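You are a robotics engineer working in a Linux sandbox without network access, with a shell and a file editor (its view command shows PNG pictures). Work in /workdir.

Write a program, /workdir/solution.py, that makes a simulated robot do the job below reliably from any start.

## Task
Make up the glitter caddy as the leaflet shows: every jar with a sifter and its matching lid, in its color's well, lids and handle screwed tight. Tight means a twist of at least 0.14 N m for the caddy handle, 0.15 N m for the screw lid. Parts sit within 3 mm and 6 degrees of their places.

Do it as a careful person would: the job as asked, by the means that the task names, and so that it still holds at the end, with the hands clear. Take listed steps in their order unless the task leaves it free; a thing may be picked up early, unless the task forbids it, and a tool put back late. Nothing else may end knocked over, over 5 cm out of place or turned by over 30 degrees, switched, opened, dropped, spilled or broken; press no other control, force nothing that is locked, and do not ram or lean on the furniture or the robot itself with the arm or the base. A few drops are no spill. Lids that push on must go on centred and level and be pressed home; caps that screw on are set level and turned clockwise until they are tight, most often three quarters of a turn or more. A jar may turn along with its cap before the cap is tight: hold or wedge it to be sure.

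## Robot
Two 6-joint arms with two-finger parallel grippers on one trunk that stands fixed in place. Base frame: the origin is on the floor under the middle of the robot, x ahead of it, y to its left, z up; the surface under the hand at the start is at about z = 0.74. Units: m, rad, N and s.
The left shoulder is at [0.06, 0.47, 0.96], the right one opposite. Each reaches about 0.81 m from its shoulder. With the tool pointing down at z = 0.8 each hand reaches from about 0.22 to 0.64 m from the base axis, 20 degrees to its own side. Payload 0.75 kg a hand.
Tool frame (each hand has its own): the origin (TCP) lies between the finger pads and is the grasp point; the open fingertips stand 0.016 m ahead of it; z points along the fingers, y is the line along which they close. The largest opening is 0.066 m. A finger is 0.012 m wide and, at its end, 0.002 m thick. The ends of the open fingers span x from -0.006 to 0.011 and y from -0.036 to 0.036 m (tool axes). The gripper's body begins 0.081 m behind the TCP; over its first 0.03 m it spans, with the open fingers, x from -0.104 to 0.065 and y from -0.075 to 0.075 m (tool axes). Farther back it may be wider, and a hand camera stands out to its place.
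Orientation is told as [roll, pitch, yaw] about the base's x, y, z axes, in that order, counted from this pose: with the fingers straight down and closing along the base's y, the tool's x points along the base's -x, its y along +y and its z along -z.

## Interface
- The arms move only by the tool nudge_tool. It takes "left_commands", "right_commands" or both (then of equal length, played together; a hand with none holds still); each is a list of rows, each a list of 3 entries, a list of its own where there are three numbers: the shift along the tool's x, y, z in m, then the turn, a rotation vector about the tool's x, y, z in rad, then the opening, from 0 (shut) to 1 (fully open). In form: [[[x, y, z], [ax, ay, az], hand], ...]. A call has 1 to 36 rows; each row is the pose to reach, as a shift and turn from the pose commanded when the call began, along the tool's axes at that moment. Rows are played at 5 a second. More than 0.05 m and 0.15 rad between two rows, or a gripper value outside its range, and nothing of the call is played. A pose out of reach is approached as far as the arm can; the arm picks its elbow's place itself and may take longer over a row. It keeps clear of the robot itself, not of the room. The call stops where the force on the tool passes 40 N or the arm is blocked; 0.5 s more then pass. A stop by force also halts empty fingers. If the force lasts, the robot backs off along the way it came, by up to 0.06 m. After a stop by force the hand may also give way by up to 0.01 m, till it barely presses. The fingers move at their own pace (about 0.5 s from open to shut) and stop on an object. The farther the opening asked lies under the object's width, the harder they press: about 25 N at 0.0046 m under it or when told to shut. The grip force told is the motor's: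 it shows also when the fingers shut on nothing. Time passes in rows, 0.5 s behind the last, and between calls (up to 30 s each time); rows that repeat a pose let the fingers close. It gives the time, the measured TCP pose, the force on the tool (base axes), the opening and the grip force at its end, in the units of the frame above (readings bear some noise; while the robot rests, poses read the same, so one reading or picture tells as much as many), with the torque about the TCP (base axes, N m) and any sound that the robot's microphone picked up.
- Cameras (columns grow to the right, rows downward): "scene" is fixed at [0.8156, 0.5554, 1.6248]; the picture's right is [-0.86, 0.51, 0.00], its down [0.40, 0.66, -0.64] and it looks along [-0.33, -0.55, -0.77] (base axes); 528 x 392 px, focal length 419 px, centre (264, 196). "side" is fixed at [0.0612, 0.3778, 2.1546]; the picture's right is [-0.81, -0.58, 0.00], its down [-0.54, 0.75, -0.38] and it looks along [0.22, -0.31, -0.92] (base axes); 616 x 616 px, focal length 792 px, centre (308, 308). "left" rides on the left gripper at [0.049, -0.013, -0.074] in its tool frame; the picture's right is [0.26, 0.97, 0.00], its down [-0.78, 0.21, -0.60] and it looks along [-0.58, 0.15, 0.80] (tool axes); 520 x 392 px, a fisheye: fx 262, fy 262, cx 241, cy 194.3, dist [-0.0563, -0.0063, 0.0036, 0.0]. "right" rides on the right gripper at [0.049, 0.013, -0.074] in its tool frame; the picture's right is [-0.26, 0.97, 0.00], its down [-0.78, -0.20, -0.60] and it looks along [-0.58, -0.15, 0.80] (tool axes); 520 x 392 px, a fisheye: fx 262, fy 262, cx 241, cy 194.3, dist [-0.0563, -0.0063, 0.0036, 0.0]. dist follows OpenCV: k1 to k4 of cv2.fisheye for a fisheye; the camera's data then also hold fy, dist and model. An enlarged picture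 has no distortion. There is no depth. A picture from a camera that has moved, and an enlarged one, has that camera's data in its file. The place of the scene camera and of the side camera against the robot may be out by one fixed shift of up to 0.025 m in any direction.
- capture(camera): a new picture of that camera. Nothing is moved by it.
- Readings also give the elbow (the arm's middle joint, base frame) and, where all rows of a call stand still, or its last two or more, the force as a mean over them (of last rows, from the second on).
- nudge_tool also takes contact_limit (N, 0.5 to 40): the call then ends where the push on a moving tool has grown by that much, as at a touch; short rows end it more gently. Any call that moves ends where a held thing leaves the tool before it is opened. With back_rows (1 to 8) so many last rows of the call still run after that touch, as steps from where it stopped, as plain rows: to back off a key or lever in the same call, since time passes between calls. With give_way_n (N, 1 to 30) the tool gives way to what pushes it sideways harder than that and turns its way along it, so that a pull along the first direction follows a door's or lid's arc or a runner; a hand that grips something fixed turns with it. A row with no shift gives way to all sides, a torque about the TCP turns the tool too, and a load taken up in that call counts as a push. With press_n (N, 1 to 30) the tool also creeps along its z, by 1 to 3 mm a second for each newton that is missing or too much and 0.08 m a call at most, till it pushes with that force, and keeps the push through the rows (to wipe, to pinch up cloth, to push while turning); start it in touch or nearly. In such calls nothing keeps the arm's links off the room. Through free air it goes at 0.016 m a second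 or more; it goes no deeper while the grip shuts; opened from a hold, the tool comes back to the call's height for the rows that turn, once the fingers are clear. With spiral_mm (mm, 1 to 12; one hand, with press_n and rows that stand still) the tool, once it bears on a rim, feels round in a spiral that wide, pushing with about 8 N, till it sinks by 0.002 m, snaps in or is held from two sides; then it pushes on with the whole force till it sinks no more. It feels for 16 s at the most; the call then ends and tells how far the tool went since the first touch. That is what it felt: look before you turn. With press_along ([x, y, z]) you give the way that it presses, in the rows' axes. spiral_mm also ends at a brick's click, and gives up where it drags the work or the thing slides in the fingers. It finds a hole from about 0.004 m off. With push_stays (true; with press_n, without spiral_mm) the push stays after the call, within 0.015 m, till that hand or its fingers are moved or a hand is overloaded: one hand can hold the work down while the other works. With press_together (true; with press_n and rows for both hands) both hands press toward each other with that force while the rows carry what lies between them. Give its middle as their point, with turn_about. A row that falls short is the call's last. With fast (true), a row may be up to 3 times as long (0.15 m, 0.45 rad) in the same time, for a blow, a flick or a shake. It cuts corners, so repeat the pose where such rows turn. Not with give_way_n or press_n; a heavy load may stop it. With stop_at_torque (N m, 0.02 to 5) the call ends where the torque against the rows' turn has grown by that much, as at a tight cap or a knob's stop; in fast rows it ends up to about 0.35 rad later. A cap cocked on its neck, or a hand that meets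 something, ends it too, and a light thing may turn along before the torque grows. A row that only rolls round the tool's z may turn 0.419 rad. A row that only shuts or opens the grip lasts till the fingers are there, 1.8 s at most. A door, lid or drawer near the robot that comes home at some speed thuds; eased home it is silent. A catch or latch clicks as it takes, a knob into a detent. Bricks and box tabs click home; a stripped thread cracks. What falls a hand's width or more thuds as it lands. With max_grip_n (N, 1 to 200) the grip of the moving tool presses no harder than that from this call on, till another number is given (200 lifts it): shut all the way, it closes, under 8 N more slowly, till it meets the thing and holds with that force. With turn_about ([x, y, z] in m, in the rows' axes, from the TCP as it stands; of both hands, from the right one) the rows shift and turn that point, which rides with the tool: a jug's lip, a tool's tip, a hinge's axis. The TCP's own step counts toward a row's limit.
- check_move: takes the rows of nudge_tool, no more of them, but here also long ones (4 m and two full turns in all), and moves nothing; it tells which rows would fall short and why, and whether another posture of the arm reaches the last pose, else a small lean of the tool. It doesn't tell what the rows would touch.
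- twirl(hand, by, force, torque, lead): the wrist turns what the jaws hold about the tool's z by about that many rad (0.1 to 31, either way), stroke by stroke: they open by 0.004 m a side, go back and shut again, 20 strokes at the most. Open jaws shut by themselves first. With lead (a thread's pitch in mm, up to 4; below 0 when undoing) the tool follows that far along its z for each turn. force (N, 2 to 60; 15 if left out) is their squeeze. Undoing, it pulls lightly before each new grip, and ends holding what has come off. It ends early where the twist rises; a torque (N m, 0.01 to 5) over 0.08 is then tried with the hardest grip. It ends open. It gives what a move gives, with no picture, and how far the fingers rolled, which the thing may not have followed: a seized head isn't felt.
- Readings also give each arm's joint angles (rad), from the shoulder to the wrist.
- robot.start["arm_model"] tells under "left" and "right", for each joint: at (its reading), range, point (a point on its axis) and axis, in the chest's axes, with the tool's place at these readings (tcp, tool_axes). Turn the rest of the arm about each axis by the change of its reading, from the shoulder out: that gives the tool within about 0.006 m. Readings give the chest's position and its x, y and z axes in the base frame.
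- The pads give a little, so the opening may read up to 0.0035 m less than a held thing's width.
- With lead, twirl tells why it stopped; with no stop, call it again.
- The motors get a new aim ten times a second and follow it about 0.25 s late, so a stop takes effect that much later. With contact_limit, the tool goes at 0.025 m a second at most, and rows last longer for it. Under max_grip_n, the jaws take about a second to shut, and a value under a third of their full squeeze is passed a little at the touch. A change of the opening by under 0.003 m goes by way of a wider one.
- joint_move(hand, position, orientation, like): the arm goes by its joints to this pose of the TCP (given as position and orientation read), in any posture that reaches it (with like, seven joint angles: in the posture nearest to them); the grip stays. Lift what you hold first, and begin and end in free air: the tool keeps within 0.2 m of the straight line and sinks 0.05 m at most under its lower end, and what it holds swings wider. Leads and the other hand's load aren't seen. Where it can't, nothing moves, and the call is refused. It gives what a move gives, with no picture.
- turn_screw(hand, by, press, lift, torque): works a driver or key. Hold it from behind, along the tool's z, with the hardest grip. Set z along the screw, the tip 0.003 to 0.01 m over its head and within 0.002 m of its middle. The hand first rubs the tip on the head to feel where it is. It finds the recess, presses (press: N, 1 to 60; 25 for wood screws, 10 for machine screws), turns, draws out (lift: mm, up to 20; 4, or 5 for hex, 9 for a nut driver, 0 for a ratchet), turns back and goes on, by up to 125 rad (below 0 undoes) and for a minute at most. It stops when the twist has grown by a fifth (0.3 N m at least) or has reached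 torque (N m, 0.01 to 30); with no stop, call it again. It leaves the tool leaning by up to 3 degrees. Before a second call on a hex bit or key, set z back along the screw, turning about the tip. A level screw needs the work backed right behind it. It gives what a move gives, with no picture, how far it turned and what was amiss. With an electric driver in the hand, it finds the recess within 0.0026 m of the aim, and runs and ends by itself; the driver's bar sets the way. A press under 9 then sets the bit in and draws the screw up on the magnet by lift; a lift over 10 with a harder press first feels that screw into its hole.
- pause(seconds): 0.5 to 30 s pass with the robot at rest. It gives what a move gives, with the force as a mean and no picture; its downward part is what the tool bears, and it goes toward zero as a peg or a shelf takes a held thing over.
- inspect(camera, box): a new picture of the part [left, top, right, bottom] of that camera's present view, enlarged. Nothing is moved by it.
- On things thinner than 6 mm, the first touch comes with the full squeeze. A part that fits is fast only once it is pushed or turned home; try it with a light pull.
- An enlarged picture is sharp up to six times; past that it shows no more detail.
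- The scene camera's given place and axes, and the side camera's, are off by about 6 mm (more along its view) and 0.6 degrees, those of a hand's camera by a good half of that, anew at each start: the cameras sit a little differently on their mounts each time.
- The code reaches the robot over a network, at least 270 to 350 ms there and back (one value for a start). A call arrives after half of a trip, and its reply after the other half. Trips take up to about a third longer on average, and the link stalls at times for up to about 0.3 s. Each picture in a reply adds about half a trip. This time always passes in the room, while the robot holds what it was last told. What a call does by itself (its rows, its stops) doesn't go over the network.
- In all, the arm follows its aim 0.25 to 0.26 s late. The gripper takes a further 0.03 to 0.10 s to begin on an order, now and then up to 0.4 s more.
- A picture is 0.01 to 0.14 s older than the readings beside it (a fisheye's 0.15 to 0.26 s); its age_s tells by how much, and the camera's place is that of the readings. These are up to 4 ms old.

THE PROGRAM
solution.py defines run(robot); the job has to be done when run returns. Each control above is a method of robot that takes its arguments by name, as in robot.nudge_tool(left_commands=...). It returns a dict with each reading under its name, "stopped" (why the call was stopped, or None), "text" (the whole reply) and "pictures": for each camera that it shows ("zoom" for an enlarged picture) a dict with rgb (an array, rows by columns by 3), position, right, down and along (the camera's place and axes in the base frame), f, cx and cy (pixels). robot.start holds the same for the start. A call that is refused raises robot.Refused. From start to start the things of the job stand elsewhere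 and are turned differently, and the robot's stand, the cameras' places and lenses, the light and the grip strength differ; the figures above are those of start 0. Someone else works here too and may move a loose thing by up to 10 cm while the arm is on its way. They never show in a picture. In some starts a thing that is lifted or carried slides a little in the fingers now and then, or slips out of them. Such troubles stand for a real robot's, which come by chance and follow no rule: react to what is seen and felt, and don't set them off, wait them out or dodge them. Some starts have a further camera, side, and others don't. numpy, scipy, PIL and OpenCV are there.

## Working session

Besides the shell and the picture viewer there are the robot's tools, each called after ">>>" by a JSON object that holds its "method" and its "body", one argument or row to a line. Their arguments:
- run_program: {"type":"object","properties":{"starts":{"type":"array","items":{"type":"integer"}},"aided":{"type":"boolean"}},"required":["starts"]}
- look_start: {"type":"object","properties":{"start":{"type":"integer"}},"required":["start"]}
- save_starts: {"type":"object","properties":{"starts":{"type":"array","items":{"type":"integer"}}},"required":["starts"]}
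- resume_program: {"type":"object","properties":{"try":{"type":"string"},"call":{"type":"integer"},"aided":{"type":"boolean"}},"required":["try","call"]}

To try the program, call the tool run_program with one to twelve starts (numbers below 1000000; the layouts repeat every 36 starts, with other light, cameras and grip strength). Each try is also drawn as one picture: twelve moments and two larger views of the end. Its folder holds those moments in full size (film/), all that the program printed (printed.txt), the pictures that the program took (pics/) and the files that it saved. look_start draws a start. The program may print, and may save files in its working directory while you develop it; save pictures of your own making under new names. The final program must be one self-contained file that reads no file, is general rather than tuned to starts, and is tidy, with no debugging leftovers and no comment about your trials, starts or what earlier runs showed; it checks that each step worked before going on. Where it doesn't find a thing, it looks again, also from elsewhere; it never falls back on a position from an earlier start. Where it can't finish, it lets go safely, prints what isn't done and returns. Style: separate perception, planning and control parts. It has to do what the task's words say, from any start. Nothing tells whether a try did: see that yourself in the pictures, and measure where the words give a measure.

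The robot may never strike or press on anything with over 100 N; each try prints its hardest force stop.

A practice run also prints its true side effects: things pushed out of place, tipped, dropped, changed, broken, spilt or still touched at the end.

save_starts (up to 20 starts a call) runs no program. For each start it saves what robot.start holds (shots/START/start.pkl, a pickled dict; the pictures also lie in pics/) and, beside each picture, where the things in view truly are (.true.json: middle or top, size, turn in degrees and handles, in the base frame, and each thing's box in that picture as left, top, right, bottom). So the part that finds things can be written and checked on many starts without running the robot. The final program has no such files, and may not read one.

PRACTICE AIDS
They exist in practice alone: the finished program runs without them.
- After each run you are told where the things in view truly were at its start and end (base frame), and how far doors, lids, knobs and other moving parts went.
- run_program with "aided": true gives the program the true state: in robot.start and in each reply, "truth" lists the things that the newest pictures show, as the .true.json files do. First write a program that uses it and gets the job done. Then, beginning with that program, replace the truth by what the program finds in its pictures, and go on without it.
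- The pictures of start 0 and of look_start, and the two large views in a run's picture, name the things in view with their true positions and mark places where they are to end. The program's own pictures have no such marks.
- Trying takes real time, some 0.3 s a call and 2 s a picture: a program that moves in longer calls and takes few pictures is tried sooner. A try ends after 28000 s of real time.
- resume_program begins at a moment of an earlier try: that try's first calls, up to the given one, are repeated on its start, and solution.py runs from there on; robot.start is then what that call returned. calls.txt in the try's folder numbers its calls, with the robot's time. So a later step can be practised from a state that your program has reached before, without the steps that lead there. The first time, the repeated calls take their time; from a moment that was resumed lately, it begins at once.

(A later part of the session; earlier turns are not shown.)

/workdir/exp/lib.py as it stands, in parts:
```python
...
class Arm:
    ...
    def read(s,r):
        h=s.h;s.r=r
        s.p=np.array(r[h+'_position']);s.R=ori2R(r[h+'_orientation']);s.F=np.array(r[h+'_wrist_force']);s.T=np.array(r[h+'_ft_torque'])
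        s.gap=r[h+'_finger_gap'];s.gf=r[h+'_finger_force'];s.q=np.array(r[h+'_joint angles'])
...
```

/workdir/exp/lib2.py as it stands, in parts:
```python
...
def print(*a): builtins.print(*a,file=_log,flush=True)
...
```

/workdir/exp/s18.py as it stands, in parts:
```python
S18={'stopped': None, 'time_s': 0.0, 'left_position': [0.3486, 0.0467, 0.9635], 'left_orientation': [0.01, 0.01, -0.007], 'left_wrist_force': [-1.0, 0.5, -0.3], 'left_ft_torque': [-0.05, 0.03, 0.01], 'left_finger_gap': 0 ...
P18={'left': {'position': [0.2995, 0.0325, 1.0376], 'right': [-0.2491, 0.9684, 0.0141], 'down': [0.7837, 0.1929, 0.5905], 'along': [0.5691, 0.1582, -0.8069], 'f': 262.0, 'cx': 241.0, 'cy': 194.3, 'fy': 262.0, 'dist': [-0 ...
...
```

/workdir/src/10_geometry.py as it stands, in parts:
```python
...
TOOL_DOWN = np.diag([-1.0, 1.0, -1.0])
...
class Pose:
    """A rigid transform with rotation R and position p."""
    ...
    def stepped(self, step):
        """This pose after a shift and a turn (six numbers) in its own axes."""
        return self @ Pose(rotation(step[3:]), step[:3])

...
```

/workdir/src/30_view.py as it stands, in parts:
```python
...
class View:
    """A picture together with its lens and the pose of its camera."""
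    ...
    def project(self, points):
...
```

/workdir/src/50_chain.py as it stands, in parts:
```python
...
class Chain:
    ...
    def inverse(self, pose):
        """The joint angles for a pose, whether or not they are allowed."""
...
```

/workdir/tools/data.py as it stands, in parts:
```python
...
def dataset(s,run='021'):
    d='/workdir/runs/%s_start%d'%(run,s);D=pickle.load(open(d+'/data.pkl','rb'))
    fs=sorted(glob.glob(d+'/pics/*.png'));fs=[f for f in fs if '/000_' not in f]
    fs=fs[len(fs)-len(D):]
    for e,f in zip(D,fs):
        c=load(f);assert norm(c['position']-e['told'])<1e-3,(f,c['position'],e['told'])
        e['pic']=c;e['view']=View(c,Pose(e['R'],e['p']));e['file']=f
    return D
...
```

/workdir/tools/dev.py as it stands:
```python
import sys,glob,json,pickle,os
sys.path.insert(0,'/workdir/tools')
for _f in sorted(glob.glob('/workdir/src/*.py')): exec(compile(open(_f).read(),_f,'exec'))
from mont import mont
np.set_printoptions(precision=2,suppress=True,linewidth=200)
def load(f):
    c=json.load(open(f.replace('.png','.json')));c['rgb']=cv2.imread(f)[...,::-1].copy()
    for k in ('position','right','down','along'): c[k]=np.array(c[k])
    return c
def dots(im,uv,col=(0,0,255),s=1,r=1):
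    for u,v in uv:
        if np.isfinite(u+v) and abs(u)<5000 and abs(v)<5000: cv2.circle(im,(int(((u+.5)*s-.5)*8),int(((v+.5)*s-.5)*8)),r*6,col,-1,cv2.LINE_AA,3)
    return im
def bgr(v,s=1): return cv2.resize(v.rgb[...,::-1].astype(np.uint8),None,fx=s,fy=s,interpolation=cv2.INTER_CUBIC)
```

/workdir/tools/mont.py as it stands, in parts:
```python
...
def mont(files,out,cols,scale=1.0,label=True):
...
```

View /workdir/view/a.png

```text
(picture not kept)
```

```bash
cd /workdir && wc -l src/*.py && cat src/36_table.py | sed -n 1,200p | tail -45
```

```text
   14 src/00_head.py
   95 src/10_geometry.py
   59 src/20_parts.py
   93 src/30_view.py
  143 src/32_fit.py
   23 src/34_caddy.py
  108 src/36_table.py
   67 src/44_calibration.py
   65 src/50_chain.py
  126 src/70_arm.py
  793 total
            for score, paint in zip(scores, paints):
                if k < 2 or paint == "brown":
                    strength = view.sample(view.paint(paint), pixels)
                    excess = cv2.filter2D(strength, -1, inner) - cv2.filter2D(strength * clear, -1, outer) / around
                    score[k] += seen * np.tanh(excess / 0.25) * (1 if k > 1 else np.minimum(1.5 * bare, 1))
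        scores[:, k] /= count + 0.3
    spots = {}
    for score, paint in zip(scores, paints):
        best = score.max(axis=0)
        peaks = np.argwhere((best == cv2.dilate(best, Grid.disc(0.03))) & (best > 0.15))
        spots[paint] = [Grid.POINTS[i, j] + UP * levels[score[:, i, j].argmax()]
                        for i, j in sorted(peaks, key=lambda cell: -best[tuple(cell)])]
        if DEBUG: print(paint,np.sort(best[tuple(peaks.T)])[::-1][:8])
    return spots


def leaning(tilt, direction):
    return math.cos(tilt) * UP + math.sin(tilt) * unit(direction)


def fit_loose(part, views, mat, spot):
    """The pose of a loose part near a spot: upright, tilted on the mat's edge, or any other way up."""
    shape = part.shape
    views = sorted((view for view in views if view.shows_clearly(view.project(spot + 0.012 * heading(np.arange(6.0)))).any()),
                   key=lambda view: -view.scale(spot))[:4]
    if not views:
        return Fit(Pose(p=spot), 0.0, 0.0)
    coarse, fine = (0.024, 0.012), (0.005, 0.003)
    fits = [(fit_edges(views, part.edges, mat.rest(shape, UP, spot), freedom(0.008, 0.002), coarse + fine), 0.05)]
    if -shape.radius - 0.012 < Grid.at(mat.margin, spot) < 0.008:
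        outward = -unit(Grid.at(mat.inward, spot))
        spread = np.r_[freedom(0.008, 0.002, 0.02), [np.r_[0, 0, 0, 0.1 * np.cross(UP, outward)]]]
        fits += [(fit_edges(views, part.edges, mat.rest(shape, leaning(tilt, outward), spot), spread, coarse + fine), 0.04)
                 for tilt in (0.22, 0.45)]
    if max(fit.support for fit, _ in fits) < GOOD:
        axes = [-UP] * (shape.length < 0.03) + [leaning(tilt, heading(k * math.pi / 6)) for tilt in (0.6, 1.55) for k in range(12)]
        starts = [mat.rest(shape, axis, spot - shape.bulk * axis) for axis in axes]
        rough = [fit_edges(views, part.edges, start, freedom(0.01, 0.005, 0.2, 0.25), coarse) for start in starts]
        fits += [(fit_edges(views, part.edges, fit.pose, freedom(0.005, 0.004, 0.15, 0.15), coarse[1:] + fine), 0.0)
                 for fit in sorted(rough, key=lambda fit: -fit.support)[:6]]
    return max(fits, key=lambda entry: entry[0].support + entry[1])[0]


GOOD = 0.62
DEBUG=1
```

```bash
cd /workdir && cat exp/s18.py exp/e7.py exp/e6.py; cut -c1-230 runs/020_start18/log.txt | head -50
```

```text
S18={'stopped': None, 'time_s': 0.0, 'left_position': [0.3486, 0.0467, 0.9635], 'left_orientation': [0.01, 0.01, -0.007], 'left_wrist_force': [-1.0, 0.5, -0.3], 'left_ft_torque': [-0.05, 0.03, 0.01], 'left_finger_gap': 0.0659, 'left_finger_force': 0.0, 'left_joint angles': [0.97, 0.586, 0.0, 1.03, 0.003, 1.541, 0.963], 'left_elbow': [0.1821, 0.2919, 1.177], 'right_position': [0.4044, -0.3177, 1.0738], 'right_orientation': [-0.004, 0.012, 0.0], 'right_wrist_force': [0.0, 0.6, 0.2], 'right_ft_torque': [0.0, -0.02, 0.04], 'right_finger_gap': 0.0659, 'right_finger_force': 0.1, 'right_joint angles': [0.414, 0.068, 0.0, 1.442, 0.002, 1.646, 0.412], 'right_elbow': [0.133, -0.438, 1.255],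 'chest position': [-0.0, -0.0, 0.9601], 'chest axes': [[1.0, 0.0, 0.0], [0.0, 1.0, 0.0], [0.0, 0.0, 1.0]], 'arm_model': {'left': {'at': [0.97128, 0.58713, 0.0, 1.02922, 0.00332, 1.54095, 0.96395], 'range': [[-3.05433, 3.05433], [-1.81514, 1.22173], [0.0, 0.0], [0.03491, 3.10669], [-3.05433, 3.05433], [-1.8326, 2.19911], [-3.05433, 3.05433]], 'point': [[0.06, 0.47, -0.0481], [0.06, 0.47, 0.0], [0.06, 0.47, 0.0], [0.1818, 0.2919, 0.2168], [0.2945, 0.1269, 0.2077], [0.3509, 0.0445, 0.2031], [0.3496, 0.0456, 0.0984]], 'axis': [[0.0, 0.0, -1.0], [0.8256, 0.5643, 0.0], [0.0, 0.0, 0.0], [0.8256, 0.5643, 0.0], [-0.5637, 0.8247, 0.0456], [0.8255, 0.5644, -0.0034], [0.0117, -0.0111, 0.9999]], 'slides': [False, False, False, False, False, False, False], 'tcp': [0.3486, 0.0467, 0.0034], 'tool_axes': [[-0.9999, 0.0063, 0.011], [0.0064, 0.9999, 0.0111], [-0.0109, 0.0111, -0.9999]]}, 'right': {'at': [0.41399, 0.06772, 0.0, 1.44199, 0.00244, 1.6455, 0.41277], 'range': [[-3.05433, 3.05433], [-1.81514, 1.22173], [0.0, 0.0], [0.03491, 3.10669], [-3.05433, 3.05433], [-1.8326, 2.19911], [-3.05433, 3.05433]], 'point': [[0.06, -0.47, -0.048], [0.06, -0.47, 0.0], [0.06, -0.47, 0.0], [0.133, -0.4379, 0.2953], [0.3158, -0.3576, 0.3075], [0.4071, -0.3175, 0.3136], [0.4057, -0.3178, 0.2088]], 'axis': [[0.0, 0.0, 1.0], [-0.4023, 0.9155, 0.0], [0.0, 0.0, 0.0], [-0.4023, 0.9155, 0.0], [0.9138, 0.4015, 0.061], [-0.4024, 0.9155, 0.0024], [-0.0135, -0.0033, -0.9999]], 'slides': [False, False, False, False, False, False, False], 'tcp': [0.4045, -0.3181, 0.1138], 'tool_axes': [[-0.9999, -0.0007, 0.0127], [-0.0007, 1.0, -0.0033], [-0.0127, -0.0033, -0.9999]]}}}
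P18={'left': {'position': [0.2995, 0.0325, 1.0376], 'right': [-0.2491, 0.9684, 0.0141], 'down': [0.7837, 0.1929, 0.5905], 'along': [0.5691, 0.1582, -0.8069], 'f': 262.0, 'cx': 241.0, 'cy': 194.3, 'fy': 262.0, 'dist': [-0.0563, -0.0063, 0.0036, 0.0], 'model': 'fisheye', 'age_s': 0.203}, 'right': {'position': [0.357, -0.3058, 1.1486], 'right': [0.2561, 0.9666, -0.0057], 'down': [0.7832, -0.204, 0.5874], 'along': [0.5666, -0.1549, -0.8093], 'f': 262.0, 'cx': 241.0, 'cy': 194.3, 'fy': 262.0, 'dist': [-0.0563, -0.0063, 0.0036, 0.0], 'model': 'fisheye', 'age_s': 0.216}}

def resume(robot):
    rb=Spy(robot);now=rb.start
    for p in P18.values(): p['rgb']=np.zeros((392,520,3),np.uint8)
    rb.start=dict(S18,pictures=P18,text='');L,R=Arm(rb,'left'),Arm(rb,'right');L.eye.errors,R.eye.errors=np.array(CAL18)
    L._read(now);R._read(now);return rb,L,R
def helpers(rb,a):
    def st(): 
        J=[t for t in rb.truth if norm(np.array(t['centre'][:2])-[.467,-.186])<.03];print('  >',[ts(t) for t in J],rb.truth[0]['centre'],rb.truth[0]['yaw'],'q6',np.degrees(a.joints[5]).round(),'z',(a.pose.p[2]*1000).round(1))
    def roll(by,n,**k): a._nudge([np.array([0,0,0,0,0,by*(i+1)/n]) for i in range(n)],**k);a.command=None;st()
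    def lift(d): a._nudge([np.array([0,0,-d*k/4,0,0,0]) for k in (1,2,3,4)]);a.command=None;st()
    return st,roll,lift
def relax(a):
    lo,hi=a._lag_limits(a.motors);a.jump(a.chain.forward(a.joints-(lo+hi)/2))
def regrip(a,to=-2.85):
    relax(a);a.grip(.056);by=to-a.joints[5];n=int(abs(by)/.4)+1
    a._nudge([np.array([0,0,0,0,0,by*(i+1)/n]) for i in range(n)]);a.grip(0,200)
def run(robot):
    rb,L,a=resume(robot);a.opening=0
    H=lambda:[t for t in rb.truth if 'handle' in t['name']][0]
    def st(): print('  >',np.round((np.array(H()['centre'])-caddy(rb).p)*1000),ts(H()),ts(rb.truth[0]),'q6',np.degrees(a.joints[5]).round(),'z',(a.pose.p[2]*1000).round(1))
    def roll(by,n,**k): r=a._nudge([np.array([0,0,0,0,0,by*(i+1)/n]) for i in range(n)],**k);a.command=None;st();return r
    for k in range(3):
        regrip(a)
        if not roll(5.7,30,press_n=8,stop_at_torque=.22): break
    regrip(a);roll(.6,12,press_n=8,stop_at_torque=.22)
    regrip(a);roll(.6,12,press_n=8,stop_at_torque=.3)
    relax(a);leave(a);st();a.capture()
    L.jump(L.pose);J=G@caddy(rb).p
    R=tool_axes(bearing(J-L.chain.shoulder),.8);travel(L,Pose(R,J+UP*.1-.2*heading(bearing(J-L.chain.shoulder))));L.zoom(J+UP*.15,.2)
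    travel(a,Pose(tool_axes(-1.),a.pose.p),.95);L.zoom(J+UP*.22,.2)
    travel(a,Pose(tool_axes(.57),a.pose.p),.95);L.zoom(J+UP*.22,.2)
def run(robot):
    rb,L,a=setup(robot,CAL18);park(L)
    C=G@caddy(rb);w=C.R@well_centre('blue');u=unit(w)
    T=Pose(tool_axes(bearing(u)+np.pi/2),C.p+w+u*.031+UP*.004);a.opening=.6
    print(a.chain.reaches(T),a.chain.inverse(T))
    travel(a,T.raised(.04));a.follow(a.line(T.raised(.003)),stride=.012);a.settle(T,.002);a.grip(0,25);print(ts(rb.truth[0]))
    a.follow(a.line(a.pose.shifted([.44-C.p[0],-.14-C.p[1],0])),stride=.01);print(ts(rb.truth[0]));leave(a,.04);print(ts(rb.truth[0]))
    pick(rb,a,10,.016)
    C=G@caddy(rb);W=C@well_centre('purple')
    T=bring(rb,a,10,W+UP*.028)
    press(a,10,press_n=6);print((tp(rb,10)-W)*1000,ts(rb.truth[10]),ts(rb.truth[0]))
    press(a,5,press_n=15);print((tp(rb,10)-W)*1000,ts(rb.truth[10]),ts(rb.truth[0]))
    leave(a);print((tp(rb,10)-W)*1000,ts(rb.truth[10]),ts(rb.truth[0]))
    a.zoom(W,.08)
    pick(rb,a,5,.015)
    J=tp(rb,10);T=bring(rb,a,5,J+UP*.036)
    for n in (3,8,15,25):
        press(a,10,press_n=n);print((tp(rb,5)-tp(rb,10))*1000,ts(rb.truth[5]),ts(rb.truth[10]))
    leave(a);print((tp(rb,5)-tp(rb,10))*1000,ts(rb.truth[5]),ts(rb.truth[10]))
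    a.zoom(J,.06)
    pick(rb,a,12,.009)
    T=bring(rb,a,12,tp(rb,5)+UP*.019)
    for n in (3,8):
        press(a,10,press_n=n);print((tp(rb,12)-tp(rb,10))*1000,ts(rb.truth[12]),ts(rb.truth[10]))
    for k in range(5):
        r=rb.twirl(hand='right',by=2.0,force=20,torque=.2,lead=3);print((tp(rb,12)-tp(rb,10))*1000,ts(rb.truth[12]),ts(rb.truth[10]),ts(rb.truth[0]))
    leave(a);a.zoom(J,.06)
 #1 joint r 0  t243 [ 445.5 -119.2  874.2] F [4. 4. 3.] T [-0.1  -0.03 -0.02] gap 32.2/33  
 #2 nudge r 2  t245 [ 445.1 -119.6  873.5] F [ 5.  4. -0.] T [-0.09  0.19  0.  ] gap 56.2/0  
 #3 nudge r 14  t248 [ 445.1 -119.9  872.5] F [ 4.  2. -0.] T [ 0.    0.03 -0.01] gap 56.2/0  
 #4 nudge r 2 {'max_grip_n': 200} t250 [ 444.3 -118.8  872.6] F [2. 2. 1.] T [ 0.   -0.01  0.01] gap 32.2/33  
 #5 nudge r 30 {'press_n': 8, 'stop_at_torque': 0.22} t255 [ 449.2 -118.2  869.3] F [-2. -2. -0.] T [ 0.02 -0.11 -0.19] gap 30.6/33 stopped in row 19 (right hand): the torque grew by the amount asked; t 
  > [-0.  0. 56.] handle [0.45, -0.122, 0.826] yaw 99.0 tilt 0 y base [0.456, -0.123, 0.765] yaw -96.0 tilt 0 q6 27.0 z 867.1
 #6 joint r 0  t256 [ 449.4 -118.2  869.3] F [6. 5. 3.] T [-0.06  0.24  0.05] gap 30.6/33  
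 #7 nudge r 2  t257 [ 449.1 -118.6  868.6] F [4. 4. 1.] T [-0.08  0.16 -0.01] gap 55.5/0  
 #8 nudge r 9  t260 [ 449.1 -118.5  868.5] F [ 2.  2. -0.] T [ 0.13 -0.08  0.  ] gap 55.5/0  
 #9 nudge r 2 {'max_grip_n': 200} t262 [ 448.7 -118.4  868.6] F [4. 3. 0.] T [-0.09  0.15  0.01] gap 30.4/33  
 #10 nudge r 12 {'press_n': 8, 'stop_at_torque': 0.22} t264 [ 450.5 -116.9  868.5] F [0. 1. 2.] T [-0.01 -0.13 -0.14] gap 30.2/32 stopped in row 4 (right hand): the torque grew by the amount asked; th 
  > [-0.  0. 56.] handle [0.452, -0.121, 0.826] yaw 94.0 tilt 0 y base [0.458, -0.122, 0.765] yaw -98.0 tilt 0 q6 -157.0 z 866.3
 #11 joint r 0  t265 [ 450.4 -116.9  868.5] F [4. 4. 3.] T [-0.12  0.13 -0.02] gap 30.2/33  
 #12 nudge r 2  t266 [ 450.2 -117.2  868. ] F [4. 4. 1.] T [-0.06  0.19 -0.04] gap 56.3/0  
 #13 nudge r 1  t267 [ 450.2 -117.   868. ] F [ 1.  1. -1.] T [ 0.   -0.04 -0.01] gap 56.3/0  
 #14 nudge r 2 {'max_grip_n': 200} t269 [ 450.  -117.1  868.1] F [-1. -1.  0.] T [ 0.1  -0.06 -0.06] gap 30.2/33  
 #15 nudge r 12 {'press_n': 8, 'stop_at_torque': 0.3} t271 [ 452.6 -115.   867.8] F [2. 2. 2.] T [-0.01 -0.11 -0.13] gap 30.1/33 stopped in row 4 (right hand): the torque grew by the amount asked; th 
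  > [-0. -0. 56.] handle [0.454, -0.119, 0.826] yaw 88.0 tilt 0 y base [0.46, -0.12, 0.765] yaw -103.0 tilt 0 q6 -156.0 z 865.5
 #16 joint r 0  t272 [ 452.5 -115.   867.8] F [2. 2. 2.] T [-0.08  0.14 -0.04] gap 30.1/33  
 #17 nudge r 2  t273 [ 452.5 -115.1  867.8] F [3. 1. 2.] T [-0.02  0.13 -0.02] gap 58.1/0  
 #18 nudge r 4  t275 [ 442.6 -123.2  935.8] F [ 1.  1. -3.] T [ 0.14 -0.11  0.02] gap 58.1/0  
  > [-0. -0. 56.] handle [0.454, -0.119, 0.826] yaw 88.0 tilt 0 y base [0.46, -0.12, 0.765] yaw -103.0 tilt 0 q6 -156.0 z 933.8
 #20 joint l 0  t277 [354.7 480.  997.5] F [1. 1. 2.] T [ 0.01 -0.03 -0.03] gap 65.9/0  
```

```bash
cd /workdir && cat > tools/g2.py <<'E'
exec(open('/workdir/tools/data.py').read())
exec(open('exp/s18.py').read().split('def resume')[0])
M={}
for side in ('left','right'):
    p=P18[side];p['rgb']=np.zeros((2,2,3));T=Pose(Rotation.from_euler('xyz',S18[side+'_orientation']).as_matrix()@TOOL_DOWN,S18[side+'_position']);M[side]=T.inverse()@View(p).pose
ims=[]
for s in (0,4,7,13,18,23):
    L=open('runs/021_start%d/log.txt'%s).read().split('\n');cal=np.array(eval([l for l in L if l.startswith('CAL=')][0][4:]));print(s,cal[:,6:9]*1e3)
    if s==13: print([l for l in L if l[:2].isdigit()])
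    S=[d for d in dataset(s) if d['tag']=='survey']
    for side,e,d in (('left',cal[0],S[1]),('right',cal[1],S[5])):
        v=View(d['pic'],M[side].stepped(e[6:]))
        for sg in (-1,1):
            c=v.project([.002,sg*.034,.016]);A=np.array([[3,0,110-3*c[0]],[0,3,110-3*c[1]]]);im=cv2.warpAffine(v.rgb[...,::-1].copy(),A,(220,220));im=(255*(im/255)**.6).astype(np.uint8)
            P=v.project([[-.005,sg*.033,.016],[.008,sg*.033,.016],[.008,sg*.035,.016],[-.005,sg*.035,.016]])@A[:,:2].T+A[:,2]
            cv2.polylines(im,[np.int32(P)],True,(0,0,255));ims.append(im)
mont(ims,'view/a.png',8)
E
python3 tools/g2.py
```

```text
0 [[ 0.19  3.71 -0.64]
 [ 1.11 -0.91 -1.45]]
4 [[-1.94 -2.31  0.83]
 [-2.2   0.72  4.32]]
7 [[-0.59  3.69  4.33]
 [ 1.3  -0.14  2.99]]
13 [[ -0.37   0.13   0.07]
 [ -1.68  -2.17 -10.65]]
['32 [0.56 0.13 0.11 0.04 0.05 0.31 0.51 0.55 0.8  0.07 0.18 0.23]', '46 [0.57 0.12 0.09 0.04 0.06 0.31 0.42 0.54 0.67 0.06 0.18 0.23]']
18 [[ 0.02 -0.49  3.28]
 [-1.04 -0.11 -2.99]]
23 [[-0.31  0.47 -0.74]
 [-0.21 -0.37 -2.81]]
```

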